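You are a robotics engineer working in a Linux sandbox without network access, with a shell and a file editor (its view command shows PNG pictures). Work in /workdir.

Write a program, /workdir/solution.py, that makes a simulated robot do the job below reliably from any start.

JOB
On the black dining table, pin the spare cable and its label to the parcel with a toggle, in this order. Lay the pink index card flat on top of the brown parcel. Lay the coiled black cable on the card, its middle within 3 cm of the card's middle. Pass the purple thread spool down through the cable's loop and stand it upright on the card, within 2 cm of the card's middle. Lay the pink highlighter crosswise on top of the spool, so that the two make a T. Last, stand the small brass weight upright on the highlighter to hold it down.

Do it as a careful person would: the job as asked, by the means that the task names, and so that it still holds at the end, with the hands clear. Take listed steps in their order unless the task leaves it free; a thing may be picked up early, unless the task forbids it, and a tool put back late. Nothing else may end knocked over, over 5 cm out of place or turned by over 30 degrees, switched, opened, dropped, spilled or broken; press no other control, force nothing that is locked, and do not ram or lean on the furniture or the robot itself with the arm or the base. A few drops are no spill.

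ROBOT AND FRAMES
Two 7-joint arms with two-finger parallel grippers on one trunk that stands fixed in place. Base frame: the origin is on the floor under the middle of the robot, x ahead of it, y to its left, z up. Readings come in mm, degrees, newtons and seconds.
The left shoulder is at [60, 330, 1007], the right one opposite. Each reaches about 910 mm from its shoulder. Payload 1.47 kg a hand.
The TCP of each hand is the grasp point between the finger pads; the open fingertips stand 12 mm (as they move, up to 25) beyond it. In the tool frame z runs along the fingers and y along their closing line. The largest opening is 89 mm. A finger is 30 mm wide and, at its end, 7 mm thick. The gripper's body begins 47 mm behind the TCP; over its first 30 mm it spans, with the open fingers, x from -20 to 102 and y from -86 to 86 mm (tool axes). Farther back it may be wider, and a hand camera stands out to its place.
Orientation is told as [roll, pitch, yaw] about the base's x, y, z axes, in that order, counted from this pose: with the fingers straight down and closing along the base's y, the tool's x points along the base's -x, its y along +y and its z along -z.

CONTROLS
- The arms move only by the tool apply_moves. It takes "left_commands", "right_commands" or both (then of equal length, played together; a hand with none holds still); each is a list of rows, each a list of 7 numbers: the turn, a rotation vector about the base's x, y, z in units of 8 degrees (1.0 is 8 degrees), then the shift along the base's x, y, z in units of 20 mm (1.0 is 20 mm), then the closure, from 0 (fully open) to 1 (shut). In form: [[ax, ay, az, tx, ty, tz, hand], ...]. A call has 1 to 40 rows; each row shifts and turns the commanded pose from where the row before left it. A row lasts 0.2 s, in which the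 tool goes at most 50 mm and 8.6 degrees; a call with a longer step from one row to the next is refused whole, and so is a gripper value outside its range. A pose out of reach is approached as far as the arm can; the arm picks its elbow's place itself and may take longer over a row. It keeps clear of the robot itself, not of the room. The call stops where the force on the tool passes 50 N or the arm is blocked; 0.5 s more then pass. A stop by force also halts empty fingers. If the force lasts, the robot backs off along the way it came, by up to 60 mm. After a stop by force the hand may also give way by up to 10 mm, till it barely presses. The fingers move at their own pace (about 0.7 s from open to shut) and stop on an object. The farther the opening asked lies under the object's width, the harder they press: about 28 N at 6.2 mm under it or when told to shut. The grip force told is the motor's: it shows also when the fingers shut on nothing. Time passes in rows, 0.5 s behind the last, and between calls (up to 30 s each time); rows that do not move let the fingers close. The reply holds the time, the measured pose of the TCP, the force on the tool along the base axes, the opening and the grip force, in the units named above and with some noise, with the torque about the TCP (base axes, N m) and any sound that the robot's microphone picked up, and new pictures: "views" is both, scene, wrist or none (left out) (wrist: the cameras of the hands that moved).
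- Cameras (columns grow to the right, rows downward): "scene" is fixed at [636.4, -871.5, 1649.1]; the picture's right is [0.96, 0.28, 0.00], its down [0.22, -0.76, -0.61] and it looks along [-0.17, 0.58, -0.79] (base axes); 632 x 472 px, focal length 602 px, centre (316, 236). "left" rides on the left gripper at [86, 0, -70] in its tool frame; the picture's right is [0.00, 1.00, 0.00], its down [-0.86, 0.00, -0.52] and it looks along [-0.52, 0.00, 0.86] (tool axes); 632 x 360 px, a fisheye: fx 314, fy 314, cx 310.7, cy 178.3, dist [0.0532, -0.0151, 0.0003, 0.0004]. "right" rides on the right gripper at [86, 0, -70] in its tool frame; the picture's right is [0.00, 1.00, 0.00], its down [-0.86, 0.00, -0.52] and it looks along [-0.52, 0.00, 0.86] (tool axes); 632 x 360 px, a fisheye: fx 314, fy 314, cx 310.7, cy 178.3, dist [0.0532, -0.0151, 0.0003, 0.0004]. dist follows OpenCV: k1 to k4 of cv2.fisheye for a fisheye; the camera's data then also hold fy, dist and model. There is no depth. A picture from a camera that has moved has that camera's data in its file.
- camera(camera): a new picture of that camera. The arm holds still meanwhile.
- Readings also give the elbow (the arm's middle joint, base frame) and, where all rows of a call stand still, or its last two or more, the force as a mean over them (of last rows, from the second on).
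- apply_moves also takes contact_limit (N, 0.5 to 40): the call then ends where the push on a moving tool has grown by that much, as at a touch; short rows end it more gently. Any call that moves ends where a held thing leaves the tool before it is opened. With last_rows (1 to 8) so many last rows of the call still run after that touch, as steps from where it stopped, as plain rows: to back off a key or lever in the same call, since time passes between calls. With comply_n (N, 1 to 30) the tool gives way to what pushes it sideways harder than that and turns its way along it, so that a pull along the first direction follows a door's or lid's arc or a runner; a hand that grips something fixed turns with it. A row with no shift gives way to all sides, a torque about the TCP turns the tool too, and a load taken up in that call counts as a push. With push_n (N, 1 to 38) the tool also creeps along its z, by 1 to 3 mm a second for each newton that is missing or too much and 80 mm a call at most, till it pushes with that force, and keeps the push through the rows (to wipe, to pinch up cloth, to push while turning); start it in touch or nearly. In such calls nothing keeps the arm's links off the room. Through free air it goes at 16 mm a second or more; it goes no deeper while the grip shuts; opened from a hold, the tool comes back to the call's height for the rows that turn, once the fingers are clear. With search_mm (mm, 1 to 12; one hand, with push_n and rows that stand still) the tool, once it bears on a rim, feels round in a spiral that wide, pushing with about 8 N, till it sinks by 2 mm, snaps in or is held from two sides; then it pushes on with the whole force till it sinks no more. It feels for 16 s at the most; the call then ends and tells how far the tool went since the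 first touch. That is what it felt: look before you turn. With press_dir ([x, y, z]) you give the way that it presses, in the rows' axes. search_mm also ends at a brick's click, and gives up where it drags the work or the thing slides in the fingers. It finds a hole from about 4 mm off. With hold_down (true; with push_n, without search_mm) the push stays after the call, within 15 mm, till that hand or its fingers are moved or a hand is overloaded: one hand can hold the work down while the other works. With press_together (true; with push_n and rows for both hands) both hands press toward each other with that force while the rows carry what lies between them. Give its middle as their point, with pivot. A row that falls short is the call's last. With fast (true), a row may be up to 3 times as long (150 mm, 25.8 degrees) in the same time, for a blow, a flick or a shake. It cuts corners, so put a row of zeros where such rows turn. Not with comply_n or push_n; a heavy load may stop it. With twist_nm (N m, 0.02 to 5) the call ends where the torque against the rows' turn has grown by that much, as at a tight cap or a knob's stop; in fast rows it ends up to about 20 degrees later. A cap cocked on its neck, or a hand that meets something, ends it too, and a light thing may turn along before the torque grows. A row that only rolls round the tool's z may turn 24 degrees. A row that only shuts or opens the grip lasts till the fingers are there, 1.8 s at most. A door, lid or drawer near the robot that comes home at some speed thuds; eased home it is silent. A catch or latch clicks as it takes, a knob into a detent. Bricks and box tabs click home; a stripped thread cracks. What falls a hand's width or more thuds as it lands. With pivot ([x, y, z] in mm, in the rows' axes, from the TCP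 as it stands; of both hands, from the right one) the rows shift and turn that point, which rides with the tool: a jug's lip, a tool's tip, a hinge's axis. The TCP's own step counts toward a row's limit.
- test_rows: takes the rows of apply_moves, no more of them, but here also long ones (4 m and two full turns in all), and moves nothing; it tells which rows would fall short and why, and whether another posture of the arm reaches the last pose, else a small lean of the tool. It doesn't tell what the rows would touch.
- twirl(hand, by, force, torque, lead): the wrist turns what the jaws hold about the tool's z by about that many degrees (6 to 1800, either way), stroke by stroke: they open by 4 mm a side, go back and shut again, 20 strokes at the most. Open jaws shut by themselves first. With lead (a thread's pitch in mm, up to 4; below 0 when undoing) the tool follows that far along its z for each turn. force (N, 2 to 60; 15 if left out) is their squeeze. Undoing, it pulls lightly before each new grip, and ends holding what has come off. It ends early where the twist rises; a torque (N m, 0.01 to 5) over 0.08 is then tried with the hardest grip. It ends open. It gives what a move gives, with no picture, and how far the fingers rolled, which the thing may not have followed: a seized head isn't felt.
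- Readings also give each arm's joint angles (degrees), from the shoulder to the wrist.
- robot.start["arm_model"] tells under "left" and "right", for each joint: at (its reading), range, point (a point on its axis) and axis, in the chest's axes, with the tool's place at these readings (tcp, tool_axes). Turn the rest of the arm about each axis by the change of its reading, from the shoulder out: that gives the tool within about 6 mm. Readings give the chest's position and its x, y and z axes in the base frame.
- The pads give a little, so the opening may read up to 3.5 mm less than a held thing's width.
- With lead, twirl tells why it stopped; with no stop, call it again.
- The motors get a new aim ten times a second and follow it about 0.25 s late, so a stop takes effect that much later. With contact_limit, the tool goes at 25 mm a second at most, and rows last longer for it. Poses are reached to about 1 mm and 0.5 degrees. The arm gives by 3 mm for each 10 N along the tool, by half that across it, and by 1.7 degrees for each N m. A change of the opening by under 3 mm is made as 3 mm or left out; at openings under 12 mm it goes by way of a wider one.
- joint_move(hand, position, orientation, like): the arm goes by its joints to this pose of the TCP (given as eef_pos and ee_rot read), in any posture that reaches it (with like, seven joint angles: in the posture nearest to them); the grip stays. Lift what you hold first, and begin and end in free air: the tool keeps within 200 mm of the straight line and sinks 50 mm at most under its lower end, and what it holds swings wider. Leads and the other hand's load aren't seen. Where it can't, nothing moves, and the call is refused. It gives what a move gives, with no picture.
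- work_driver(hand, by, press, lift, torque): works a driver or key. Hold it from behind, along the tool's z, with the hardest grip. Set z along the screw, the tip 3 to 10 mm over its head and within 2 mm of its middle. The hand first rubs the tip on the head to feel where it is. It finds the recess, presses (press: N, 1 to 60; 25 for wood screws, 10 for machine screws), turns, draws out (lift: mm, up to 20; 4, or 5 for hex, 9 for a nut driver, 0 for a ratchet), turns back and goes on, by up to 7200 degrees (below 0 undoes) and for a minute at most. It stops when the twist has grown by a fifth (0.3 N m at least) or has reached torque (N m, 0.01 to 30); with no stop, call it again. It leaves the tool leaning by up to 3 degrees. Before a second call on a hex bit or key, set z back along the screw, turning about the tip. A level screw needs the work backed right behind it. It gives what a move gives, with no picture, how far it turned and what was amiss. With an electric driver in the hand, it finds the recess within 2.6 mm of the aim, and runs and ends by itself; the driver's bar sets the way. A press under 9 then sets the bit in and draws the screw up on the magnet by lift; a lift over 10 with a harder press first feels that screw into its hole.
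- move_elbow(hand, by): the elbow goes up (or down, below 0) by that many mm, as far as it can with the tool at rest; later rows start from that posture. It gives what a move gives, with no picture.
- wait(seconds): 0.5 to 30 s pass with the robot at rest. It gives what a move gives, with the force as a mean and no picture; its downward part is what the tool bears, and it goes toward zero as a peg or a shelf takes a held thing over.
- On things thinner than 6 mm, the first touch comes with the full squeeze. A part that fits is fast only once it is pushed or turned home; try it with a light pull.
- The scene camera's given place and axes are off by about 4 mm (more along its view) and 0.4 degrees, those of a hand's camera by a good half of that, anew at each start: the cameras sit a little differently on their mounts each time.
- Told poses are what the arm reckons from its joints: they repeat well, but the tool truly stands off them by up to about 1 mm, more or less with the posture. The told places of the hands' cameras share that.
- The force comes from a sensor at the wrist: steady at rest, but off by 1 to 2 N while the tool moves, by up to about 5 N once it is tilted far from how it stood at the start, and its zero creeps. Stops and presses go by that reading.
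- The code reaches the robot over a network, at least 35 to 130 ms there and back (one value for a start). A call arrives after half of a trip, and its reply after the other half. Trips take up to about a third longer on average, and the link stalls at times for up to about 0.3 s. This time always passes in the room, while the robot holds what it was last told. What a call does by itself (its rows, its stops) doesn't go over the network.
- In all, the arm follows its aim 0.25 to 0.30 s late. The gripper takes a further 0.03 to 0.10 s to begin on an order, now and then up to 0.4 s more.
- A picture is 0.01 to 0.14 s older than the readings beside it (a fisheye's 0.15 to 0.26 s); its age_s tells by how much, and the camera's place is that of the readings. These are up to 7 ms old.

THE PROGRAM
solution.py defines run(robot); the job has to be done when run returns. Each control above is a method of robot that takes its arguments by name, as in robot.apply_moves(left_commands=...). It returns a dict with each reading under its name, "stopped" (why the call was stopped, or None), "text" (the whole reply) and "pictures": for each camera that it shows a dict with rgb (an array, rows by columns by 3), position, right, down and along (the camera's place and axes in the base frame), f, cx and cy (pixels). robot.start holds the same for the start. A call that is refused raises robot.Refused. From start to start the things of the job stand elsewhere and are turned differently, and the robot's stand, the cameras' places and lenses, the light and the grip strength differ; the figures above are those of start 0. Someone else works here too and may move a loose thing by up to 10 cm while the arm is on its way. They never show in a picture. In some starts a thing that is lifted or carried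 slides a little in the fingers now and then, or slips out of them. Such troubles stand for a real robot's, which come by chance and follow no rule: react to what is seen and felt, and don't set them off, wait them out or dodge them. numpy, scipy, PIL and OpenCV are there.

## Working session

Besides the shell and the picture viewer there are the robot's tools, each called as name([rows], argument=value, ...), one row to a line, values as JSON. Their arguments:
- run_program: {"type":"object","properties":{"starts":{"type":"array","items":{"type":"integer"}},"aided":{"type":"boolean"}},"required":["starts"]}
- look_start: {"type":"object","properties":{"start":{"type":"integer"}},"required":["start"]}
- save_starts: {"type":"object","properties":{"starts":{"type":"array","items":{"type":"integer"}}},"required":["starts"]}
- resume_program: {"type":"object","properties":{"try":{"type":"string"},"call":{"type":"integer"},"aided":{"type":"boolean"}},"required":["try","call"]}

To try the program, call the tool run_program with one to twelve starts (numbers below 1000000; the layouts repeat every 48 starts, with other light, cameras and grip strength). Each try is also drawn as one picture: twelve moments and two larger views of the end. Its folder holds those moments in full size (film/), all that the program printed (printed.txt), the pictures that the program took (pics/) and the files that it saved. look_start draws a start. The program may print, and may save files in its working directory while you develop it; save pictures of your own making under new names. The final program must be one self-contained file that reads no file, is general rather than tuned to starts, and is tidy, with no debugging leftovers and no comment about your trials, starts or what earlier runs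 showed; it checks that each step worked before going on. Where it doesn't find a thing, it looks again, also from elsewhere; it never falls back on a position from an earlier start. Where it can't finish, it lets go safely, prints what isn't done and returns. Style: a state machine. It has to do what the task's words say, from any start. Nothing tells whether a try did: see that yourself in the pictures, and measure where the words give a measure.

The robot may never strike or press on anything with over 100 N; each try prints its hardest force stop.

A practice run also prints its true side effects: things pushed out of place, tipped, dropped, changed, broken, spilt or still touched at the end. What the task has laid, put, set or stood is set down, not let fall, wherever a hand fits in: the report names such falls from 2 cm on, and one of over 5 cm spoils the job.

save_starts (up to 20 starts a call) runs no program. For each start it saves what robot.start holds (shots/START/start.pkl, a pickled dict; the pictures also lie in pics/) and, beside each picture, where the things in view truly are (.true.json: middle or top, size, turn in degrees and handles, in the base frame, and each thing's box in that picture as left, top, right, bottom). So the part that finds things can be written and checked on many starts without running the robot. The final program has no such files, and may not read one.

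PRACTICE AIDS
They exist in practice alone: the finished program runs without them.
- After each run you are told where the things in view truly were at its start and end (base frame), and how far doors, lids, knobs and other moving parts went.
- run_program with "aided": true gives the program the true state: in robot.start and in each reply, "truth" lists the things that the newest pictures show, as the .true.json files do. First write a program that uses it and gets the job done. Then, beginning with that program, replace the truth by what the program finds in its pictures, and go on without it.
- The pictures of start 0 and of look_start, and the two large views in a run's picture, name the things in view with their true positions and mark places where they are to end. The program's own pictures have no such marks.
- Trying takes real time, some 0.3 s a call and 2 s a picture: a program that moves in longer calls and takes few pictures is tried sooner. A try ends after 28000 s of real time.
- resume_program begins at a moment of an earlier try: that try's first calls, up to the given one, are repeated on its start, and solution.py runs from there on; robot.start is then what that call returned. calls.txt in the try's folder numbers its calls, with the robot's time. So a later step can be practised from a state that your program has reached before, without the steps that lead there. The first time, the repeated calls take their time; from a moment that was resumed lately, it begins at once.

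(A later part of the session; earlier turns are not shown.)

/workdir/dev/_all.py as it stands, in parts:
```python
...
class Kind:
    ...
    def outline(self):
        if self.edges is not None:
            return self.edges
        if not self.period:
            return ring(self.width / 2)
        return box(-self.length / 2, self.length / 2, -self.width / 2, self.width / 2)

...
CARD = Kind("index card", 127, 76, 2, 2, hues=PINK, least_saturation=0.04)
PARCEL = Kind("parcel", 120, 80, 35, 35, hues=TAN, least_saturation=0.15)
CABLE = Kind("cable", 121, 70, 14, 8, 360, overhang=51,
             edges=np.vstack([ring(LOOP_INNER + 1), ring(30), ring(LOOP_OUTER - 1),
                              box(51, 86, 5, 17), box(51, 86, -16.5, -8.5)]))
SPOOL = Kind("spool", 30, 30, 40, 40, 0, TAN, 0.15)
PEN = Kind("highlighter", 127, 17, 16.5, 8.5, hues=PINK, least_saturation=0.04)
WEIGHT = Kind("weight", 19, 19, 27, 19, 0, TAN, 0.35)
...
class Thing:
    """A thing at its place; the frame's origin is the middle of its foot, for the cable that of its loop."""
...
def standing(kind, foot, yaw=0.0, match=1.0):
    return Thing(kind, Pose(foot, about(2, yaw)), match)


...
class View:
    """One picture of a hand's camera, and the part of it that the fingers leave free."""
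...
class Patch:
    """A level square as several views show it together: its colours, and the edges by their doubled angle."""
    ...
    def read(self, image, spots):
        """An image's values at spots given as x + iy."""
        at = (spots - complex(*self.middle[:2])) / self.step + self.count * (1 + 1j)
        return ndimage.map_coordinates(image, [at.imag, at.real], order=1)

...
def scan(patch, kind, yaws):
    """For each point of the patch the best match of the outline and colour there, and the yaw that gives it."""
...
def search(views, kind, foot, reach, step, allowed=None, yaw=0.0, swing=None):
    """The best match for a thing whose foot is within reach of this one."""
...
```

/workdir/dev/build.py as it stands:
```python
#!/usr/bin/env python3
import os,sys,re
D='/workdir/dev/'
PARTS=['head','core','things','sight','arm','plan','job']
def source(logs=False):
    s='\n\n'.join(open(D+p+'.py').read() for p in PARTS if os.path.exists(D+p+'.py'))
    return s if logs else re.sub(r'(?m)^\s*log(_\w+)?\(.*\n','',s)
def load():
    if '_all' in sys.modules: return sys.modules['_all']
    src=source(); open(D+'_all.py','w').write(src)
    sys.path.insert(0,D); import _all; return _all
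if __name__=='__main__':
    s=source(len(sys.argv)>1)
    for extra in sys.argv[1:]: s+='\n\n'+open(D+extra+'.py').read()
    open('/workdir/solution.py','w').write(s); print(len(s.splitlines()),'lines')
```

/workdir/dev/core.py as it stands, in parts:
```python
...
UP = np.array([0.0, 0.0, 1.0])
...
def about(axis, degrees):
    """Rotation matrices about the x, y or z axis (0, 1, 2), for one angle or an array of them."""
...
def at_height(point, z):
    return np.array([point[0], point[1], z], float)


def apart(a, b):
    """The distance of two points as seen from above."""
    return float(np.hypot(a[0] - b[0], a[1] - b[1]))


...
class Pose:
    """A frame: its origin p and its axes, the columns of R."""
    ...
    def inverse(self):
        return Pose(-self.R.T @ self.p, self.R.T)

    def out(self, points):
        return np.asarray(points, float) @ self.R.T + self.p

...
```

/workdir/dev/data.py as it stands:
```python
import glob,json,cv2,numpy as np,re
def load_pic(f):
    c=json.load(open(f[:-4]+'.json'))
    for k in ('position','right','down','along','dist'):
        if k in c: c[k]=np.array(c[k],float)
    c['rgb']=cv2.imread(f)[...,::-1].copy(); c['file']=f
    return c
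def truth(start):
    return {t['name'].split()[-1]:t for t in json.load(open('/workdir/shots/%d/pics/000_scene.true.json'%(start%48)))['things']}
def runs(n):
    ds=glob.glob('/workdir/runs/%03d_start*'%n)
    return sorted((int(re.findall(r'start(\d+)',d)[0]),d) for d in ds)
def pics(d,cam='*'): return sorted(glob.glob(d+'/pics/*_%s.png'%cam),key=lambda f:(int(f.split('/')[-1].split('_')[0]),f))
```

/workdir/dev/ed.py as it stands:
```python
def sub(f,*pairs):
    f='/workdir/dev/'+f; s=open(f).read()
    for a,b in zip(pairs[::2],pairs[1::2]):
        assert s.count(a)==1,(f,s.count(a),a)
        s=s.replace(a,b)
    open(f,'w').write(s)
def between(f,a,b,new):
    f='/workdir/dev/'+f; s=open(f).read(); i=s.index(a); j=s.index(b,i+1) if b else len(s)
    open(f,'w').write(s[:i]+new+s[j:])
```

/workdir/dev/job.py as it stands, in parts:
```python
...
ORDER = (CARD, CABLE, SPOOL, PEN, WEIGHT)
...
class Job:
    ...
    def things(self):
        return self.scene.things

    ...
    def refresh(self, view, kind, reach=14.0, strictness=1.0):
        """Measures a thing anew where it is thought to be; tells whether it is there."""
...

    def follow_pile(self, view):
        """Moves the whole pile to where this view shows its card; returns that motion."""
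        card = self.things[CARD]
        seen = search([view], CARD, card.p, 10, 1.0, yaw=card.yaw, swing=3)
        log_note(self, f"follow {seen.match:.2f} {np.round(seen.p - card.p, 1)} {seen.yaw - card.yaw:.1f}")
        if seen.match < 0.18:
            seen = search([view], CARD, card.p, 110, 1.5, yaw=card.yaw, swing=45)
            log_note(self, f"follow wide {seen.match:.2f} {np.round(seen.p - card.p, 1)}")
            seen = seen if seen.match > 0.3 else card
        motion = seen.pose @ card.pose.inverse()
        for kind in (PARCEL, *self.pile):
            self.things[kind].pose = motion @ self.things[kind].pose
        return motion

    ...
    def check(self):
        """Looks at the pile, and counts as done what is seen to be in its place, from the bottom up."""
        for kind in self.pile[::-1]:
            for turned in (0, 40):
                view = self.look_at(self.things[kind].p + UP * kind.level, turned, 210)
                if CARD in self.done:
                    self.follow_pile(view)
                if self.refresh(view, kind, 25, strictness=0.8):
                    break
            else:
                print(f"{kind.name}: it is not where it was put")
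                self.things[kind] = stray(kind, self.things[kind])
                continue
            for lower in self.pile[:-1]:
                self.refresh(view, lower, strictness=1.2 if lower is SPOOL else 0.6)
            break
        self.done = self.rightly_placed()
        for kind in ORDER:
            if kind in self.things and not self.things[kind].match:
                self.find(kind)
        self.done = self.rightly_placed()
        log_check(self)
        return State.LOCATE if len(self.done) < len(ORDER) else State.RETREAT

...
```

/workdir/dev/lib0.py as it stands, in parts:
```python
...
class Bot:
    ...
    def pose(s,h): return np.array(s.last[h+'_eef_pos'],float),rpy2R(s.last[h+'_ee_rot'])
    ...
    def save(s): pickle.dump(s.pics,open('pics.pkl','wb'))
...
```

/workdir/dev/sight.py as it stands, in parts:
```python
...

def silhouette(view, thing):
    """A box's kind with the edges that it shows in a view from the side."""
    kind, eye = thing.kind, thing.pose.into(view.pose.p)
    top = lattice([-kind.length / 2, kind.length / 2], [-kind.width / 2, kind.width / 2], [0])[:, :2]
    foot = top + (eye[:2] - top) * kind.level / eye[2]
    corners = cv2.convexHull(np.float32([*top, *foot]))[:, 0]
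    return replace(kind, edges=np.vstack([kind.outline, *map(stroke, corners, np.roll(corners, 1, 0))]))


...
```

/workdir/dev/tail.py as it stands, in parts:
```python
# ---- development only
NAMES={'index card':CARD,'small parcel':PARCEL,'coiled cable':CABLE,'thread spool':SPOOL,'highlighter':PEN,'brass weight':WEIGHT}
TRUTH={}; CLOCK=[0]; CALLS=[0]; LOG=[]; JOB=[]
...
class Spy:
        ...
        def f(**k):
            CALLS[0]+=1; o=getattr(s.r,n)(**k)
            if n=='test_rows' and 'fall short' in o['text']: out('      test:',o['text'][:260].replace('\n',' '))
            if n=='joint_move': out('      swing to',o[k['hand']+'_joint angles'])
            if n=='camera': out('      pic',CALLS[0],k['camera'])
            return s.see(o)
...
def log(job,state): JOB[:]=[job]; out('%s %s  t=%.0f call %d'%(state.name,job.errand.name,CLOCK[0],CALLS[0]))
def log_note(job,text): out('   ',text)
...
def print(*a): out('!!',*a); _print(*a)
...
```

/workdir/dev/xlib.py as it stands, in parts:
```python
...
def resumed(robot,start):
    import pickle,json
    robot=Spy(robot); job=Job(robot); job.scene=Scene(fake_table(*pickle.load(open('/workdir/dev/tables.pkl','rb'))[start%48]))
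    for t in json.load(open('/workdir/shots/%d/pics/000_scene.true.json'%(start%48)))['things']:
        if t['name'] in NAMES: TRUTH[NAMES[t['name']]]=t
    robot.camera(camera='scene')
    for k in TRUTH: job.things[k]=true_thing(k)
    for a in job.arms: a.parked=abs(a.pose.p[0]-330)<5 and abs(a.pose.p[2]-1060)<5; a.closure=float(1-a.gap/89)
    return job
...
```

```bash
cd /workdir/dev; timeout 560 python3 t_plan3.py > /tmp/plan3.txt 2>&1; wc -l /tmp/plan3.txt; grep -E "EARLY|NONE|STUCK|NO |Error|RELAY|BLOCK" /tmp/plan3.txt | cut -c1-170
```

```text
48 /tmp/plan3.txt
5 5s  >107/0r |r s0 o0 p45| cab:l31/22 spo:l31/218 hig:l31/117 wei:r42RELAY/22 wei:l31/191
9 6s  EARLY wei:r42RELAY/14 >197/0r |r s0 o18 p45| cab:l31/128 spo:r31/25 hig:l31/137 wei:l31/60
11 6s  EARLY wei:l42RELAY/13 >210/0r |r s2 o-18 p45| cab:l31/76 spo:l31/55 hig:r31/134 wei:r31/41
12 5s  >122/0r |r s2 o0 p45| cab:l31RELAY/157 cab:r42/42 spo:r42/71 hig:r42/inf wei:r42/184
13 6s  EARLY wei:r42RELAY/18 >97/-15r |r s0 o0 p45| cab:l31/153 spo:r31/36 hig:r31/98 wei:r31/189
15 15s  EARLY wei:r31RELAY/22 >120/-15r >143/0r >125/0r >31/0r |r s3 o-43 p45| cab:l31/134 spo:r31/85 hig:r31/inf wei:r31/158
17 6s  EARLY spo:l31RELAY/21 >206/-30r |r s0 o0 p45| cab:l31/92 spo:l31/58 hig:r42/49 wei:r42/127
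18 4s  >70/-15r |r s2 o9 p45| cab:l42/93 spo:l42/32 hig:l42/180 wei:r42RELAY/43 wei:l42/178
23 9s  EARLY spo:l31RELAY/13 >54/0r >191/0r |r s2 o0 p45| cab:l31/64 spo:l31/36 hig:l31/147 wei:l31/inf
28 5s  EARLY wei:l31RELAY/20 >166/0r |r s1 o43 p45| cab:l52/124 spo:r31/33 hig:r31/46 wei:r31/inf
31 6s  EARLY wei:l31RELAY/4 >123/0r |r s1 o43 p36| cab:l31/72 spo:l31/37 hig:r52/38 wei:r52/239
33 6s  EARLY wei:r31RELAY/21 >19/45r |r s3 o43 p45| cab:l42/129 spo:r31/44 hig:l42/185 wei:l42/181
34 5s  EARLY wei:r31RELAY/7 >120/0r |r s2 o18 p45| cab:l42RELAY/87 cab:r42/101 spo:r42/47 hig:r42/16 wei:r42/228
39 5s  >28/-15r |r s2 o18 p45| cab:l31/96 spo:r31/57 hig:l31/221 wei:r31RELAY/46 wei:l31/125
40 5s  >140/-30r |r s0 o0 p45| cab:r31/83 spo:r31/65 hig:l31/158 wei:r42RELAY/26 wei:l31/73
41 5s  EARLY wei:r42RELAY/23 >26/0r |r s1 o-43 p45| cab:l31/138 spo:r31/106 hig:l31/31 wei:l31/97
47 6s  EARLY wei:r52RELAY/21 >51/-30r |l s3 o-43 p45| cab:l52/47 spo:r31RELAY/230 spo:l31/24 hig:l31/139 wei:l31/221
```

```bash
cd /workdir; grep -A14 "left the tool;" runs/034_start33/log.txt | grep -v "pic " | cut -c1-140 | sed -n 1,16p;  grep -B7 -A1 "did not get hold\|did not shut" runs/034_start35/log.txt runs/026_start17/log.txt runs/026_start18/log.txt | grep -v "pic \|swing" | cut -c10-170; grep -c "swing to" runs/034*/log.txt | cut -d: -f2 | tr '\n' ' '; for f in runs/034*/log.txt; do awk '/^[A-Z_]+ /{s=$1" "$2} /swing to/{if (s ~ /SET_DOWN|LAY/) printf "%s;", s} END{print ""}' $f; done | tr '\n' '|'
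```

```text
      stop: stopped in row 9 (right hand): the held thing left the tool; the commanded pose is now the measured one
!! spool: the right arm was stopped: stopped in row 9 (right hand): the held thing left the tool; the commanded pose is now the measured one
RECOVER spool  t=276 call 172
CHECK spool  t=280 call 175
    follow 0.49 [1.7 8.8 0. ] -0.1
    seen cable r25 m0.60 [ 734. -119.  777.] -95 err [-1.6  2.9] 1.8
    seen index card r14 m0.49 [ 736. -120.  775.] -67 err [3.5 6.8] 0.0
    seen spool r14 m0.13 [687. -89. 740.] -22 
    seen spool on its side r130 m0.61 [587. -16. 740.] -33 
    seen weight r14 m0.00 [483. -54. 740.] 17 
    stance 0.12 0.71
    done 2 card-parcel 10 cable 14
start35/log.txt-    rim 0 0.5 3.99
start35/log.txt-PINCH_CARD index card  t=110 call 63
start35/log.txt-    right Pinch(side=3, offset=-43.5, roll=90, skew=-8)
start35/log.txt-    seen index card r10 m0.77 [413. -90. 740.] 25 err [-1.1 -1.6] -0.4
start35/log.txt-    gap 25.5 stopped in row 9 (right hand): the force on the tool changed by as much as was asked; the commanded pose now lies on the row's line,
start35/log.txt:!! index card: the fingers did not get hold of its side
start35/log.txt-RECOVER index card  t=126 call 74

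start35/log.txt-    seen spool r14 m0.91 [593. 195. 740.] 0 err [-0.1  1.9] 0.0
start35/log.txt-    seen highlighter r14 m0.57 [603. 320. 740.] 25 err [1.8 3. ] -0.2
start35/log.txt-GRASP spool  t=257 call 165
start35/log.txt-    seen spool r10 m0.92 [593. 195. 740.] 0 err [0.2 1.8] 0.0
start35/log.txt-      T thread spool [658.0, 222.0, 760.0] yaw 172.0 tilt 0 [740.0, 780.0]
start35/log.txt-    gap 24.0 err [ 0.3 -0.9  0.5] lean 31 heading 45 right to [ 791. -131.  777.]
start35/log.txt:!! spool: the fingers did not shut on it
start35/log.txt-RECOVER spool  t=267 call 173

start17/log.txt-    rim 1 2.0 0.66
start17/log.txt-PINCH_CARD index card  t=98 call 51
start17/log.txt-    right Pinch(side=1, offset=-43.5, roll=90, skew=0)
start17/log.txt-    seen index card r10 m0.92 [ 562. -495.  740.] -70 err [-0.8 -6.6] -0.0
start17/log.txt-    gap 26.0 stopped in row 10 (right hand): the force on the tool changed by as much as was asked; the commanded pose now lies on the row's line
start17/log.txt:!! index card: the fingers did not get hold of its side
start17/log.txt-RECOVER index card  t=115 call 62

start18/log.txt-    seen parcel r14 m0.12 [788. -39. 740.] 3 
start18/log.txt-    seen green marker r14 m0.15 [903.  93. 740.] -90 
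start18/log.txt-GRASP spool  t=185 call 117
start18/log.txt-    seen spool r10 m0.95 [783.  62. 740.] 0 err [-1.  -1.9] 0.0
start18/log.txt-      T thread spool [713.0, 67.0, 760.0] yaw -20.0 tilt 0 [740.0, 780.0]
start18/log.txt-    gap 24.1 err [-0.7 -0.5  0.8] lean 42 heading -15 left to [801. -44. 777.]
start18/log.txt:!! spool: the fingers did not shut on it
start18/log.txt-RECOVER spool  t=197 call 126
7 6 6 5 5 4 4 4 5 7 5 5 LAY_CARD index;LAY_CARD index;LAY_CARD index;SET_DOWN highlighter;|LAY_CARD index;LAY_CARD index;LAY_CARD index;|||||||SET_DOWN highlighter;||||
```

```bash
cd /workdir; cat dev/t_sil.py | head -14; cat > dev/pics.py <<'EOF'
import sys,glob,json,re; sys.path.insert(0,'/workdir/dev')
import build; A=build.load(); globals().update({k:v for k,v in vars(A).items() if not k.startswith('__')})
from PIL import Image
def files(run):
    fs=sorted(f for f in glob.glob('/workdir/runs/%s/pics/*.png'%run) if '/000_' not in f)
    L=open('/workdir/runs/%s/log.txt'%run).read().split('\n')
    return dict(zip([int(l.split()[1]) for l in L if l.strip().startswith('pic ')],fs)),L
def view_of(f,gap=89):
    d=json.load(open(f[:-4]+'.json')); d['rgb']=np.array(Image.open(f).convert('RGB')); return View(d,gap)
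EOF
grep -h "follow" runs/034*/log.txt runs/026*/log.txt | tr -d '[]' | awk '{d=sqrt($3*$3+$4*$4); printf "%s/%.0f ", $2, d}'; echo; grep -n "follow\|pic \|^[A-Z]" runs/034_start33/log.txt | sed -n '/RECOVER spool/,+4p'; python3 -c "
import sys; sys.path.insert(0,'dev')
from pics import *
F,L=files('034_start33'); print({k:v[-14:] for k,v in F.items() if 170<k<190}); print(open(list(F.values())[3][:-4]+'.json').read()[:600])"
```

```text
import sys; sys.path.insert(0,'/workdir/dev')
from data import *; import build; S=build.load()
from _all import *
for d in sorted(glob.glob('/workdir/runs/0[12][0-9]_start*')):
    s=int(re.findall(r'start(\d+)',d)[0]); t=truth(s)['parcel']; th=standing(PARCEL,at_height(t['centre'],740),t['yaw'])
    for x in pics(d)[9:]:
        v=View(load_pic(x),2.3)
        if 30<np.degrees(np.arccos(-v.tool.R[2,2]))<60 and abs(v.tool.R[2,0])<0.3 and apart(v.tool.p,th.p)<130:
            r=[]
            for off in (0,60):
                g=Thing(PARCEL,th.pose+way(40)*off); k=silhouette(v,g)
                a=search([v],k,g.p,14 if not off else 110,1.0 if not off else 1.5,yaw=th.yaw,swing=10 if not off else 40); r.append('%.2f %s %.1f'%(a.match,np.round(a.p-th.p,1)[:2],a.yaw-th.yaw))
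            a=search([v],k,g.p,14,1.0,yaw=th.yaw,swing=10)
            print(x[14:],r,'absent %.2f'%a.match)
0.52/5 0.76/0 0.56/0 0.75/0 0.15/4 wide/58 0.71/5 0.13/1 wide/14 0.72/0 0.47/2 0.73/1 0.75/0 0.75/0 0.76/0 0.75/0 0.76/0 0.75/0 0.75/0 0.75/0 0.75/0 0.75/0 0.75/0 0.75/0 0.51/1 0.73/0 0.42/1 0.72/1 0.39/1 0.62/2 0.43/1 0.63/0 0.49/5 0.69/1 0.47/0 0.72/0 0.33/5 0.60/2 0.34/0 0.58/1 0.50/7 0.75/1 0.43/1 0.78/1 0.21/6 0.48/1 0.19/4 0.49/1 0.45/2 0.67/0 0.40/2 0.72/1 0.27/0 0.64/1 0.25/1 0.65/1 0.45/3 0.72/3 0.44/1 0.68/0 0.28/1 0.59/2 0.29/1 0.55/1 0.44/3 0.63/0 0.57/3 0.70/0 0.34/0 0.59/2 0.34/1 0.55/1 0.38/9 0.61/1 0.49/9 0.62/9 0.40/4 0.49/9 0.17/9 wide/14 0.56/9 0.21/6 0.57/6 0.47/0 0.61/0 0.66/0 0.41/0 0.64/0 0.65/0 0.20/3 0.46/1 0.11/2 wide/51 0.49/0 0.50/1 0.82/0 0.52/2 0.79/0 0.37/1 0.70/2 0.39/1 0.69/1 0.49/0 0.74/0 0.52/0 0.74/0 0.29/2 0.49/4 0.25/3 0.51/2 0.38/1 0.67/1 0.31/0 0.78/0 0.18/0 wide/45 0.62/3 0.08/1 wide/7 0.63/0 0.39/10 0.45/8 0.44/9 0.63/5 0.40/2 0.50/2 0.41/1 0.49/2 0.46/3 0.78/4 0.45/6 0.59/0 0.30/1 0.51/1 0.25/1 0.52/1 0.43/2 0.68/1 0.71/2 0.48/1 0.76/0 0.36/2 0.62/1 0.65/1 0.36/2 0.60/2 0.41/2 0.58/2 0.41/2 0.63/2 0.32/4 0.59/1 0.32/0 0.59/0 0.43/1 0.72/1 0.42/1 0.73/1 0.29/1 0.65/2 0.30/1 0.65/1 0.44/7 0.74/1 0.45/0 0.74/1 0.47/6 0.63/2 0.49/1 0.65/1 
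109:RECOVER spool  t=276 call 172
110:CHECK spool  t=280 call 175
111:      pic 179 right
112:    follow 0.49 [1.7 8.8 0. ] -0.1
115:      pic 183 right
{179: '/209_right.png', 183: '/214_right.png', 187: '/218_right.png'}
{"position": [737.2, 189.4, 1060.6], "right": [0.0041, -1.0, 0.002], "down": [-0.988, -0.0044, -0.1544], "along": [0.1544, -0.0013, -0.988], "f": 314.0, "cx": 310.7, "cy": 178.3, "fy": 314.0, "dist": [0.0532, -0.0151, 0.0003, 0.0004], "model": "fisheye", "age_s": 0.183}
```

```bash
cd /workdir/dev; cat > t_follow.py <<'EOF'
from pics import *
NAMES={'index card':CARD,'small parcel':PARCEL,'coiled cable':CABLE,'thread spool':SPOOL,'highlighter':PEN,'brass weight':WEIGHT}
def true_thing(k,c,yaw,z):
    p=np.array(c,float)
    if k is CABLE: p=p-about(2,yaw)@[19.5,-2.5,0]
    return standing(k,at_height(p,z),yaw)
def cshift(view,things,reach):
    total=0
    for thing in things:
        margin=int(np.abs(thing.kind.outline[:,0]).max())+4
        patch=Patch([view],thing.p+UP*thing.kind.level,reach+margin,1.0)
        total+=scan(patch,thing.kind,[thing.yaw])[0][margin:-margin,margin:-margin]
    peak=np.unravel_index(total.argmax(),total.shape)
    return np.array([peak[1]-reach,peak[0]-reach,0.]),total[peak]/len(things)
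rng=np.random.default_rng(0); R=[]
for d in sorted(glob.glob('/workdir/runs/034*')+glob.glob('/workdir/runs/026*')):
    run=d.split('/')[-1]; s=int(run.split('start')[1]); F,L=files(run); T={}
    for t in json.load(open('/workdir/shots/%d/pics/000_scene.true.json'%(s%48)))['things']:
        if t['name']=='small parcel': P=true_thing(PARCEL,t['centre'],t['yaw'],740)
    for l in L:
        m=re.match(r'\s+T (.*) (\[.*\]) yaw (\S+) tilt (\d+) \[(\S+),',l)
        if m: k=NAMES[m[1]]; T[k]=true_thing(k,eval(m[2]),float(m[3]),float(m[5]))
    done=0; row=[]
    fin=json.load(open('/workdir/dev/ends.json')).get(run)
    if not fin: continue
    T={NAMES[n]:true_thing(NAMES[n],c,y,{'index card':775,'coiled cable':777,'thread spool':777,'highlighter':817,'brass weight':833}[n]) for n,(c,y) in fin.items() if n!='small parcel'}
    for i,l in enumerate(L):
        if re.match(r'[A-Z_]+ ',l): st,er=l.split()[:2]
        if l.startswith('    done'): done=int(l.split()[1])
        if l.strip().startswith('pic '): last=int(l.split()[1])
        if 'follow' in l and 'wide' not in l:
            v=view_of(F[last],{'cable':12,'spool':29,'highlighter':16,'weight':19}.get(er,26) if st=='SET_DOWN' else 40)
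            off=np.r_[rng.normal(0,2,2),0]
            pile=[Thing(k,T[k].pose+off+np.r_[rng.normal(0,.5,2),0]) for k in ORDER[:done]]
            old=search([v],CARD,pile[0].p,10,1.0,yaw=pile[0].yaw,swing=3)
            a,ma=cshift(v,pile,10); b,mb=cshift(v,pile+[Thing(replace(PARCEL,hues=None),P.pose+off)],10)
            _,mx=cshift(v,[Thing(t.kind,t.pose+[40,30,0]) for t in pile],10)
            R.append([apart(old.p,T[CARD].p),np.linalg.norm(a+off),np.linalg.norm(b+off),old.match,ma,mb,mx,st=='SET_DOWN',done])
            if max(R[-1][:3])>6: print(run,last,st,er,np.round(R[-1][:7],2))
R=np.array(R); np.save('/tmp/R.npy',R); print(len(R),np.round(np.percentile(R[:,:7],[0,5,50,95,100],axis=0),2))
EOF
python3 - <<'EOF'
import json
E={}
def add(run,*v):
    n=['index card','coiled cable','thread spool','highlighter','brass weight']
    E[run]={k:([x,y,0],a) for k,(x,y,a) in zip(n,v)}
add('034_start22',(822,62,-178),(818,50,-109),(828,66,0),(832,68,28),(828,66,0))
add('034_start25',(742,-61,-172),(734,-74,-120),(743,-59,0),(743,-60,151),(743,-59,0))
add('034_start26',(790,56,78),(786,43,-111),(791,61,0),(789,62,28),(789,61,0))
add('034_start27',(811,-4,-158),(804,-17,-113),(814,0,0),(813,4,23),(814,4,0))
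add('034_start29',(598,-178,5),(585,-182,-148),(603,-172,0),(605,-173,-163),(604,-173,0))
add('034_start30',(717,-196,-5),(710,-212,-112),(720,-195,0),(723,-197,12),(724,-196,0))
add('034_start32',(732,-118,-143),(724,-129,-126),(733,-117,0),(735,-118,-162),(735,-119,0))
add('034_start33',(732,-127,113),(731,-141,-97),(738,-128,0),(739,-122,146),(745,-126,0))
add('034_start35',(787,-137,-109),(778,-149,-119),(789,-131,0),(789,-130,-32),(790,-131,0))
add('034_start36',(728,66,4),(722,52,-112),(730,69,0),(732,71,30),(731,70,0))
add('034_start37',(780,-62,-87),(780,-78,-85),(780,-58,0),(779,-59,-28),(780,-59,0))
add('026_start14',(863,-107,-167),(856,-120,-117),(868,-105,0),(866,-104,-165),(868,-104,0))
add('026_start17',(464,-45,89),(457,-58,-118),(470,-37,0),(470,-36,36),(472,-34,0))
add('026_start18',(793,-50,-177),(789,-59,-116),(802,-42,0),(802,-42,154),(804,-43,0))
add('026_start19',(815,-59,-164),(808,-68,-114),(814,-53,0),(813,-52,-160),(812,-52,0))
json.dump(E,open('/workdir/dev/ends.json','w'))
EOF
python3 t_follow.py
```

```text
026_start17 199 SET_DOWN highlighter [ 4.93  4.13 12.17  0.3   0.09  0.11  0.  ]
034_start22 201 SET_DOWN highlighter [ 1.11  0.42  7.83  0.14  0.04  0.06 -0.01]
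034_start33 143 SET_DOWN cable [ 7.7   3.31  3.31  0.38  0.37  0.39 -0.  ]
034_start33 179 CHECK spool [7.71 5.94 5.01 0.49 0.5  0.52 0.02]
034_start33 252 SET_DOWN spool [7.16 7.3  7.13 0.4  0.33 0.33 0.04]
034_start33 262 CHECK spool [8.26 5.2  4.24 0.49 0.49 0.5  0.03]
034_start33 328 SET_DOWN weight [8.63 3.01 3.01 0.2  0.19 0.19 0.01]
126 [[ 0.12  0.08  0.08  0.09  0.04  0.06 -0.02]
 [ 0.94  0.63  0.75  0.19  0.09  0.11 -0.  ]
 [ 2.51  2.43  2.32  0.51  0.4   0.39  0.04]
 [ 5.4   4.41  4.21  0.76  0.72  0.63  0.16]
 [ 8.63  7.3  12.17  0.82  0.82  0.69  0.31]]
```

```bash
cd /workdir/dev; python3 - <<'EOF'
from pics import *
F,L=files('034_start33'); ims=[]
for c in (143,179,252,262):
    v=view_of(F[c]); card=standing(CARD,[732,-127,775],113)
    P=Patch([v],card.p+UP*2,95,0.5); im=np.clip(P.rgb,0,255).astype(np.uint8).copy()
    for pt in card.pose.out([(z.real,z.imag,0) for z in CARD.outline[::3,0]]): cv2.circle(im,(int((pt[0]-732)*2+190),int((pt[1]+127)*2+190)),1,(0,255,0),-1)
    ims.append(im)
Image.fromarray(np.hstack(ims)).save('/workdir/view/a.png')
EOF
```

```text
(no output)
```

View /workdir/view/a.png

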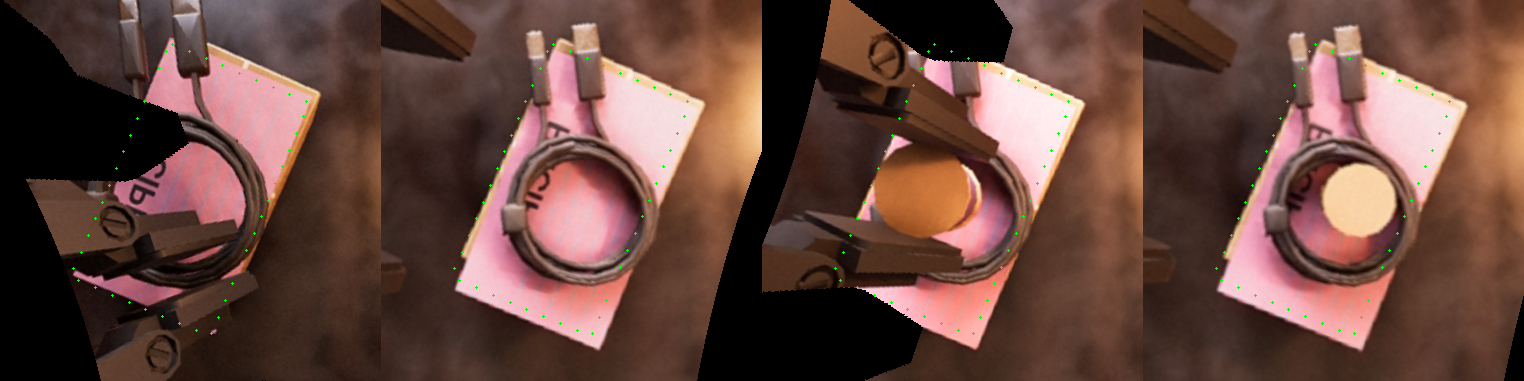

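```bash
cd /workdir/dev; cat > /tmp/e.py <<'EOF'
import sys; sys.path.insert(0,'/workdir/dev')
from ed import *
sub('sight.py','''def silhouette(view, thing):''','''def common_shift(view, things, reach):
    """The shift with which these things together match a view best, and that match."""
    total = 0
    for thing in things:
        margin = int(np.abs(thing.kind.outline[:, 0]).max()) + 4
        patch = Patch([view], thing.p + UP * thing.kind.level, reach + margin, 1.0)
        total += scan(patch, thing.kind, [thing.yaw])[0][margin:-margin, margin:-margin] / len(things)
    row, column = np.unravel_index(total.argmax(), total.shape)
    return np.array([column - reach, row - reach, 0.0]), total.max()


def silhouette(view, thing):''')
between('job.py','    def follow_pile','        for kind in (PARCEL, *self.pile):','''    def follow_pile(self, view):
        """Moves the whole pile to where this view shows it; returns that motion."""
        card = self.things[CARD]
        shift, match = common_shift(view, [self.things[kind] for kind in self.pile], 10)
        log_note(self, f"follow {match:.2f} {shift}")
        motion = Pose(shift * (match > 0.08), np.eye(3))
        if match < 0.2:
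            seen = search([view], CARD, card.p, 110, 1.5, yaw=card.yaw, swing=45)
            log_note(self, f"follow wide {seen.match:.2f} {np.round(seen.p - card.p, 1)}")
            if seen.match > 0.3 and apart(seen.p, card.p) > 12:
                motion = seen.pose @ card.pose.inverse()
''')
sub('job.py','''                self.refresh(view, lower, strictness=1.2 if lower is SPOOL else 0.6)
''','''                any(self.refresh(view, lower, reach, 1.2 if lower is SPOOL else 0.6) for reach in (3, 20))
''','''                if CARD in self.done:
                    self.follow_pile(view)''','''                if CARD in self.done and CARD in self.pile:
                    self.follow_pile(view)''')
sub('job.py','''                any(self.refresh(view, lower, reach, 1.2 if lower is SPOOL else 0.6) for reach in (3, 20))
''','''                strictness = 1.2 if lower is SPOOL else 0.6
                if not self.refresh(view, lower, 3, strictness):
                    self.refresh(view, lower, 20, strictness)
''')
EOF
python3 /tmp/e.py; python3 build.py tail
```

```text
1737 lines
```

run_program(starts=[23,38,39,40,41,42,43,44,45,46,47,2], aided=true)

```text
start 23: the program ran to its end; ended at 477 s after 386 calls; force stops 0; side effects: none; picture: runs/035_start23/film.png
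truly, at the start (base frame, mm): index card middle [661.0, -176.0, 741.0], turned -113.0 degrees; small parcel middle [791.0, 144.0, 757.0], turned 105.0 degrees; coiled cable middle [639.0, 172.0, 747.0], turned -90.0 degrees; thread spool middle [796.0, 36.0, 760.0], turned -51.0 degrees; highlighter middle [519.0, -61.0, 748.0], turned 102.0 degrees; brass weight middle [585.0, -241.0, 753.0], turned 88.0 degrees
truly, at the end (base frame, mm): index card middle [798.0, 145.0, 776.0], turned -164.0 degrees; small parcel middle [791.0, 144.0, 757.0], turned 105.0 degrees; coiled cable middle [799.0, 131.0, 784.0], turned -89.0 degrees; thread spool middle [801.0, 150.0, 797.0], turned -17.0 degrees; highlighter middle [800.0, 149.0, 825.0], turned 166.0 degrees; brass weight middle [801.0, 149.0, 846.0], turned 119.0 degrees
truly, parts that move: reading lamp switch slides from 0 (shut) to 4 (open) mm: -0 at the start, -0 to -0 on the way, -0 at the end; reading lamp head turns from -50 (shut) to 0 (open) degrees: 0 at the start, 0 to 0 on the way, 0 at the end
highlighter: it does not come to rest at the right height
All five things are in place.

start 38: the program ran to its end; ended at 429 s after 297 calls; force stops 0; side effects: none; picture: runs/035_start38/film.png
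truly, at the start (base frame, mm): index card middle [617.0, -387.0, 741.0], turned -28.0 degrees; small parcel middle [764.0, -1.0, 757.0], turned -77.0 degrees; coiled cable middle [665.0, 86.0, 747.0], turned -90.0 degrees; thread spool middle [575.0, -249.0, 760.0], turned 113.0 degrees; highlighter middle [462.0, 159.0, 748.0], turned -170.0 degrees; brass weight middle [470.0, -147.0, 753.0], turned 26.0 degrees
truly, at the end (base frame, mm): index card middle [760.0, -7.0, 776.0], turned -70.0 degrees; small parcel middle [764.0, -1.0, 757.0], turned -77.0 degrees; coiled cable middle [757.0, -23.0, 784.0], turned -101.0 degrees; thread spool middle [760.0, -5.0, 797.0], turned 123.0 degrees; highlighter middle [760.0, -4.0, 825.0], turned 155.0 degrees; brass weight middle [760.0, -4.0, 846.0], turned 46.0 degrees
truly, parts that move: reading lamp head turns from -50 (shut) to 0 (open) degrees: 0 at the start, 0 to 0 on the way, 0 at the end; reading lamp switch slides from 0 (shut) to 4 (open) mm: -0 at the start, -0 to -0 on the way, -0 at the end
All five things are in place.

start 39: the program ran to its end; ended at 446 s after 292 calls; force stops 0; side effects: none; picture: runs/035_start39/film.png
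truly, at the start (base frame, mm): index card middle [453.0, -373.0, 741.0], turned -123.0 degrees; small parcel middle [700.0, -63.0, 757.0], turned -59.0 degrees; coiled cable middle [777.0, 185.0, 747.0], turned -90.0 degrees; thread spool middle [618.0, -216.0, 760.0], turned -128.0 degrees; highlighter middle [551.0, 234.0, 748.0], turned -56.0 degrees; brass weight middle [739.0, -237.0, 753.0], turned -114.0 degrees
truly, at the end (base frame, mm): index card middle [702.0, -63.0, 776.0], turned -152.0 degrees; small parcel middle [700.0, -63.0, 757.0], turned -59.0 degrees; coiled cable middle [697.0, -72.0, 784.0], turned -122.0 degrees; thread spool middle [709.0, -55.0, 797.0], turned -121.0 degrees; highlighter middle [711.0, -54.0, 825.0], turned -31.0 degrees; brass weight middle [711.0, -54.0, 846.0], turned -86.0 degrees
truly, parts that move: reading lamp switch slides from 0 (shut) to 4 (open) mm: -0 at the start, -0 to -0 on the way, -0 at the end
All five things are in place.

start 40: the program ran to its end; ended at 384 s after 272 calls; force stops 0; side effects: none; picture: runs/035_start40/film.png
truly, at the start (base frame, mm): index card middle [669.0, -364.0, 741.0], turned 97.0 degrees; small parcel middle [664.0, -166.0, 757.0], turned 86.0 degrees; coiled cable middle [679.0, 78.0, 747.0], turned -90.0 degrees; thread spool middle [544.0, -262.0, 760.0], turned 101.0 degrees; highlighter middle [521.0, 69.0, 748.0], turned 116.0 degrees; brass weight middle [891.0, -183.0, 753.0], turned 85.0 degrees
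truly, at the end (base frame, mm): index card middle [666.0, -156.0, 776.0], turned 86.0 degrees; small parcel middle [664.0, -166.0, 757.0], turned 86.0 degrees; coiled cable middle [665.0, -165.0, 784.0], turned -101.0 degrees; thread spool middle [668.0, -146.0, 797.0], turned 103.0 degrees; highlighter middle [670.0, -144.0, 825.0], turned 142.0 degrees; brass weight middle [671.0, -145.0, 846.0], turned 106.0 degrees
truly, parts that move: reading lamp switch slides from 0 (shut) to 4 (open) mm: -0 at the start, -0 to -0 on the way, -0 at the end
All five things are in place.

start 41: the program ran to its end; ended at 493 s after 374 calls; force stops 0; side effects: none; picture: runs/035_start41/film.png
truly, at the start (base frame, mm): index card middle [556.0, -415.0, 741.0], turned -26.0 degrees; small parcel middle [719.0, -39.0, 757.0], turned -67.0 degrees; coiled cable middle [734.0, 183.0, 747.0], turned -90.0 degrees; thread spool middle [586.0, -204.0, 760.0], turned 26.0 degrees; highlighter middle [505.0, 55.0, 748.0], turned -3.0 degrees; brass weight middle [860.0, -31.0, 753.0], turned 115.0 degrees
truly, at the end (base frame, mm): index card middle [724.0, -43.0, 776.0], turned -57.0 degrees; small parcel middle [719.0, -39.0, 757.0], turned -67.0 degrees; coiled cable middle [723.0, -53.0, 784.0], turned -105.0 degrees; thread spool middle [725.0, -37.0, 797.0], turned 33.0 degrees; highlighter middle [726.0, -39.0, 825.0], turned -29.0 degrees; brass weight middle [725.0, -40.0, 846.0], turned 145.0 degrees
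truly, parts that move: reading lamp switch slides from 0 (shut) to 4 (open) mm: -0 at the start, -0 to -0 on the way, -0 at the end
All five things are in place.

start 42: the program ran to its end; ended at 318 s after 234 calls; force stops 0; side effects: none; picture: runs/035_start42/film.png
truly, at the start (base frame, mm): index card middle [469.0, -357.0, 741.0], turned 33.0 degrees; small parcel middle [674.0, -58.0, 757.0], turned 149.0 degrees; coiled cable middle [508.0, 162.0, 747.0], turned -90.0 degrees; thread spool middle [420.0, 26.0, 760.0], turned 54.0 degrees; highlighter middle [446.0, -46.0, 748.0], turned -170.0 degrees; brass weight middle [740.0, -187.0, 753.0], turned -8.0 degrees
truly, at the end (base frame, mm): index card middle [675.0, -53.0, 776.0], turned 59.0 degrees; small parcel middle [674.0, -58.0, 757.0], turned 149.0 degrees; coiled cable middle [668.0, -67.0, 784.0], turned -108.0 degrees; thread spool middle [672.0, -48.0, 797.0], turned 33.0 degrees; highlighter middle [673.0, -46.0, 825.0], turned -155.0 degrees; brass weight middle [672.0, -47.0, 846.0], turned 1.0 degrees
truly, parts that move: reading lamp switch slides from 0 (shut) to 4 (open) mm: -0 at the start, -0 to -0 on the way, -0 at the end
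All five things are in place.

start 43: the program ran to its end; ended at 381 s after 281 calls; force stops 0; side effects: none; picture: runs/035_start43/film.png
truly, at the start (base frame, mm): index card middle [469.0, -224.0, 741.0], turned 135.0 degrees; small parcel middle [736.0, 1.0, 757.0], turned 18.0 degrees; coiled cable middle [685.0, 205.0, 747.0], turned -90.0 degrees; thread spool middle [565.0, 105.0, 760.0], turned 39.0 degrees; highlighter middle [423.0, 278.0, 748.0], turned 89.0 degrees; brass weight middle [644.0, -200.0, 753.0], turned 46.0 degrees
truly, at the end (base frame, mm): index card middle [741.0, 5.0, 776.0], turned 103.0 degrees; small parcel middle [736.0, 1.0, 757.0], turned 18.0 degrees; coiled cable middle [738.0, -9.0, 784.0], turned -101.0 degrees; thread spool middle [741.0, 7.0, 797.0], turned 45.0 degrees; highlighter middle [742.0, 10.0, 825.0], turned 26.0 degrees; brass weight middle [744.0, 11.0, 846.0], turned 56.0 degrees
truly, parts that move: reading lamp switch slides from 0 (shut) to 4 (open) mm: -0 at the start, -0 to -0 on the way, -0 at the end; reading lamp head turns from -50 (shut) to 0 (open) degrees: 0 at the start, 0 to 0 on the way, 0 at the end
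highlighter: it is not where it was put
All five things are in place.

start 44: the program ran to its end; ended at 342 s after 264 calls; force stops 0; side effects: none; picture: runs/035_start44/film.png
truly, at the start (base frame, mm): index card middle [427.0, -295.0, 741.0], turned 85.0 degrees; small parcel middle [637.0, -122.0, 757.0], turned 70.0 degrees; coiled cable middle [776.0, -45.0, 747.0], turned -90.0 degrees; thread spool middle [577.0, 132.0, 760.0], turned -145.0 degrees; highlighter middle [515.0, 264.0, 748.0], turned 81.0 degrees; brass weight middle [593.0, -328.0, 753.0], turned 37.0 degrees
truly, at the end (base frame, mm): index card middle [640.0, -116.0, 776.0], turned 71.0 degrees; small parcel middle [637.0, -122.0, 757.0], turned 70.0 degrees; coiled cable middle [637.0, -130.0, 784.0], turned -99.0 degrees; thread spool middle [641.0, -111.0, 797.0], turned -169.0 degrees; highlighter middle [643.0, -111.0, 825.0], turned 21.0 degrees; brass weight middle [642.0, -111.0, 846.0], turned 58.0 degrees
truly, parts that move: reading lamp switch slides from 0 (shut) to 4 (open) mm: -0 at the start, -0 to -0 on the way, -0 at the end
All five things are in place.

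start 45: the program ran to its end; ended at 338 s after 249 calls; force stops 0; side effects: none; picture: runs/035_start45/film.png
truly, at the start (base frame, mm): index card middle [618.0, -308.0, 741.0], turned 133.0 degrees; small parcel middle [727.0, -101.0, 757.0], turned -46.0 degrees; coiled cable middle [709.0, 226.0, 747.0], turned -90.0 degrees; thread spool middle [618.0, -13.0, 760.0], turned -105.0 degrees; highlighter middle [554.0, 134.0, 748.0], turned 142.0 degrees; brass weight middle [817.0, 1.0, 753.0], turned -180.0 degrees
truly, at the end (base frame, mm): index card middle [730.0, -109.0, 776.0], turned 142.0 degrees; small parcel middle [727.0, -101.0, 757.0], turned -46.0 degrees; coiled cable middle [722.0, -120.0, 784.0], turned -124.0 degrees; thread spool middle [734.0, -104.0, 797.0], turned -117.0 degrees; highlighter middle [738.0, -105.0, 825.0], turned 147.0 degrees; brass weight middle [737.0, -105.0, 846.0], turned 177.0 degrees
truly, parts that move: reading lamp switch slides from 0 (shut) to 4 (open) mm: -0 at the start, -0 to -0 on the way, -0 at the end; reading lamp head turns from -50 (shut) to 0 (open) degrees: 0 at the start, 0 to 0 on the way, 0 at the end
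All five things are in place.

start 46: the program ran to its end; ended at 379 s after 261 calls; force stops 0; side effects: none; picture: runs/035_start46/film.png
truly, at the start (base frame, mm): index card middle [579.0, -271.0, 741.0], turned -56.0 degrees; small parcel middle [508.0, 138.0, 757.0], turned -34.0 degrees; coiled cable middle [498.0, 355.0, 747.0], turned -90.0 degrees; thread spool middle [629.0, -21.0, 760.0], turned 43.0 degrees; highlighter middle [666.0, 266.0, 748.0], turned -67.0 degrees; brass weight middle [486.0, -5.0, 753.0], turned 79.0 degrees
truly, at the end (base frame, mm): index card middle [513.0, 142.0, 776.0], turned -24.0 degrees; small parcel middle [508.0, 138.0, 757.0], turned -34.0 degrees; coiled cable middle [503.0, 131.0, 784.0], turned -129.0 degrees; thread spool middle [514.0, 144.0, 797.0], turned 50.0 degrees; highlighter middle [516.0, 145.0, 825.0], turned -22.0 degrees; brass weight middle [515.0, 145.0, 846.0], turned 72.0 degrees
truly, parts that move: reading lamp switch slides from 0 (shut) to 4 (open) mm: -0 at the start, -0 to -0 on the way, -0 at the end
All five things are in place.

start 47: the program ran to its end; ended at 944 s after 770 calls; force stops 0; side effects: none; picture: runs/035_start47/film.png
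truly, at the start (base frame, mm): index card middle [569.0, -253.0, 741.0], turned 77.0 degrees; small parcel middle [843.0, 145.0, 757.0], turned -72.0 degrees; coiled cable middle [816.0, -100.0, 747.0], turned -90.0 degrees; thread spool middle [792.0, -229.0, 760.0], turned 69.0 degrees; highlighter middle [613.0, 217.0, 748.0], turned -8.0 degrees; brass weight middle [847.0, 27.0, 753.0], turned 24.0 degrees
truly, at the end (base frame, mm): index card middle [853.0, 144.0, 776.0], turned 119.0 degrees; small parcel middle [843.0, 145.0, 757.0], turned -72.0 degrees; coiled cable middle [857.0, 136.0, 784.0], turned -74.0 degrees; thread spool middle [853.0, 153.0, 797.0], turned 101.0 degrees; highlighter middle [547.0, 142.0, 748.0], turned -21.0 degrees; brass weight middle [552.0, 3.0, 753.0], turned 28.0 degrees
truly, parts that move: reading lamp switch slides from 0 (shut) to 4 (open) mm: -0 at the start, -0 to -0 on the way, -0 at the end
highlighter: the left arm cannot get there
highlighter: the left arm cannot get there
highlighter: the left arm cannot get there
highlighter: the left arm cannot get there
highlighter: the left arm cannot get there
highlighter: the left arm cannot get there
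highlighter: the left arm cannot get there
highlighter: the left arm cannot get there
highlighter: the left arm cannot get there
highlighter: the left arm cannot get there
highlighter: the left arm cannot get there
highlighter: the left arm cannot get there
Not in place: highlighter, weight

start 2: the program ran to its end; ended at 376 s after 261 calls; force stops 0; side effects: none; picture: runs/035_start2/film.png
truly, at the start (base frame, mm): index card middle [461.0, -218.0, 741.0], turned 116.0 degrees; small parcel middle [577.0, 54.0, 757.0], turned 128.0 degrees; coiled cable middle [428.0, 232.0, 747.0], turned -90.0 degrees; thread spool middle [422.0, 105.0, 760.0], turned -163.0 degrees; highlighter middle [391.0, -24.0, 748.0], turned -10.0 degrees; brass weight middle [796.0, 32.0, 753.0], turned 125.0 degrees; marker pen middle [801.0, 190.0, 749.0], turned -90.0 degrees
truly, at the end (base frame, mm): index card middle [585.0, 60.0, 776.0], turned 38.0 degrees; small parcel middle [577.0, 54.0, 757.0], turned 128.0 degrees; coiled cable middle [575.0, 49.0, 784.0], turned -118.0 degrees; thread spool middle [584.0, 64.0, 797.0], turned -143.0 degrees; highlighter middle [589.0, 64.0, 825.0], turned -27.0 degrees; brass weight middle [588.0, 65.0, 846.0], turned 113.0 degrees
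truly, parts that move: reading lamp switch slides from 0 (shut) to 4 (open) mm: -0 at the start, -0 to -0 on the way, -0 at the end
All five things are in place.
```

```bash
cd /workdir
echo == 47; sed -n '/^GRASP highlighter/,$p' runs/035_start47/log.txt | grep -v "pic " | head -24 | cut -c1-220; echo == 23; grep -B12 -A14 "right height" runs/035_start23/log.txt | grep -v "pic " | cut -c1-150; echo == 43; grep -B16 -A10 "not where" runs/035_start43/log.txt | cut -c1-150
```

```text
== 47
GRASP highlighter  t=335 call 226
    seen highlighter r10 m0.79 [615. 219. 740.] -8 err [2.5 1.7] 0.1
      T highlighter [614.0, 219.0, 749.0] yaw -8.0 tilt 6 [739.0, 758.0]
    gap 16.0 err [-0.1 -0.5 -0.6] lean 42 heading -8 left to [857. 154. 817.]
SET_DOWN highlighter  t=347 call 237
    held off [-1.2  0.1 -0.7] tilt 6
    follow 0.15 [ 0. -1.  0.]
    follow wide 0.33 [ 42.5 -68.4   0. ]
SET_DOWN highlighter  t=351 call 243
      test: left hand would fall short: row 3, 4, 5 (row 3: the arm is stretched; short by 16.0 mm and 5.0 degrees; no clear posture reaches the last pose from here)
      swing to [8.4, 49.2, 7.4, 57.1, 23.2, 39.0, -44.0]
      test: left hand would fall short: row 1, 2, 3, 4 (row 1: the arm is stretched; short by 35.0 mm and 0.0 degrees; no clear posture reaches the last pose from here)
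!! highlighter: the left arm cannot get there
RECOVER highlighter  t=356 call 247
    held off [-1.6  0.2 -1. ] tilt 6
    over -5.95527819768904e-06 err [ 0.4   0.95 -0.  ]
      T highlighter [548.0, 143.0, 749.0] yaw -21.0 tilt 0 [740.0, 757.0]
CHECK highlighter  t=375 call 260
      swing to [9.4, 39.6, 10.1, 69.4, -9.1, 40.7, 4.4]
    follow 0.07 [  1. -10.   0.]
    follow wide 0.53 [-42.4  68.7   0. ]
    seen spool r25 m0.59 [856. 155. 777.] 32 err [3.4 2. ] 0.0
    seen index card r3 m0.55 [856. 146. 775.] 118 err [3.4 1.8] -0.6
    seen cable r3 m0.53 [854. 155. 777.] -73 err [ 0.4 -0.4] 1.0
== 23
    held off [ 0.3  0.5 -0.5] tilt 1
    follow 0.08 [4. 6. 0.]
    follow wide 0.30 [18.   6.9  0. ]
SET_DOWN highlighter  t=306 call 221
    held off [-0.6  0.6 -0.6] tilt 1
    follow 0.06 [3. 2. 0.]
    follow wide 0.28 [  4.6 -32.8   0. ]
    over None err [ 0.36  0.87 -3.8 ]
!! highlighter: it does not come to rest at the right height
RECOVER highlighter  t=319 call 230
    held off [ 0.4  0.1 -0.5] tilt 1
    over -4.47786783297488e-06 err [ 0.86 -0.18 -0.  ]
CHECK highlighter  t=339 call 244
    follow 0.09 [-3. -1.  0.]
    follow wide 0.57 [-41.7 -15.7   0. ]
    seen spool r25 m0.93 [800. 148. 777.] 31 err [-1.3 -2.2] 0.0
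    seen index card r3 m0.63 [797. 143. 775.] 16 err [-0.6 -2. ] -0.4
    seen cable r3 m0.55 [798. 147. 777.] -89 err [-2.9 -3.5] 0.0
    done 3 card-parcel 7 cable 14 spool 6
LOCATE highlighter  t=344 call 249
== 43
      pic 165 right
    held off [-56.7   0.3  -0.2] tilt 0
      pic 167 right
    follow 0.23 [-1. -1.  0.]
    over -0.10001516512909348 err [-0.31 -1.21 -0.1 ]
      pic 173 right
    camera error 2.30
      T highlighter [608.0, -34.0, 749.0] yaw 15.0 tilt 110 [737.0, 760.0]
CHECK highlighter  t=264 call 176
      pic 180 right
    follow 0.52 [-1.  2.  0.]
    seen highlighter r25 m0.11 [754. -11. 817.] -156 
      swing to [15.1, 25.5, 11.2, 85.7, 0.3, 44.6, -12.2]
      pic 186 right
    follow 0.52 [0. 0. 0.]
    seen highlighter r25 m0.09 [753. -11. 817.] -147 
!! highlighter: it is not where it was put
      pic 190 right
    follow 0.72 [0. 0. 0.]
    seen spool r25 m0.93 [741.   8. 777.] 5 err [0.3 1.3] 0.0
    seen index card r3 m0.68 [742.   6. 775.] -77 err [0.5 1.4] 0.2
    seen cable r3 m0.59 [743.  11. 777.] -102 err [-1.   0.9] -0.5
      pic 195 right
    seen highlighter r14 m0.04 [744.  -3. 740.] -159 
    seen highlighter r130 m0.63 [605. -34. 740.] 15 err [-2.9 -0.5] 0.1
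    seen parcel r14 m0.54 [736.   2. 740.] 18 err [0.  0.7] 0.1
    done 3 card-parcel 6 cable 14 spool 2
```

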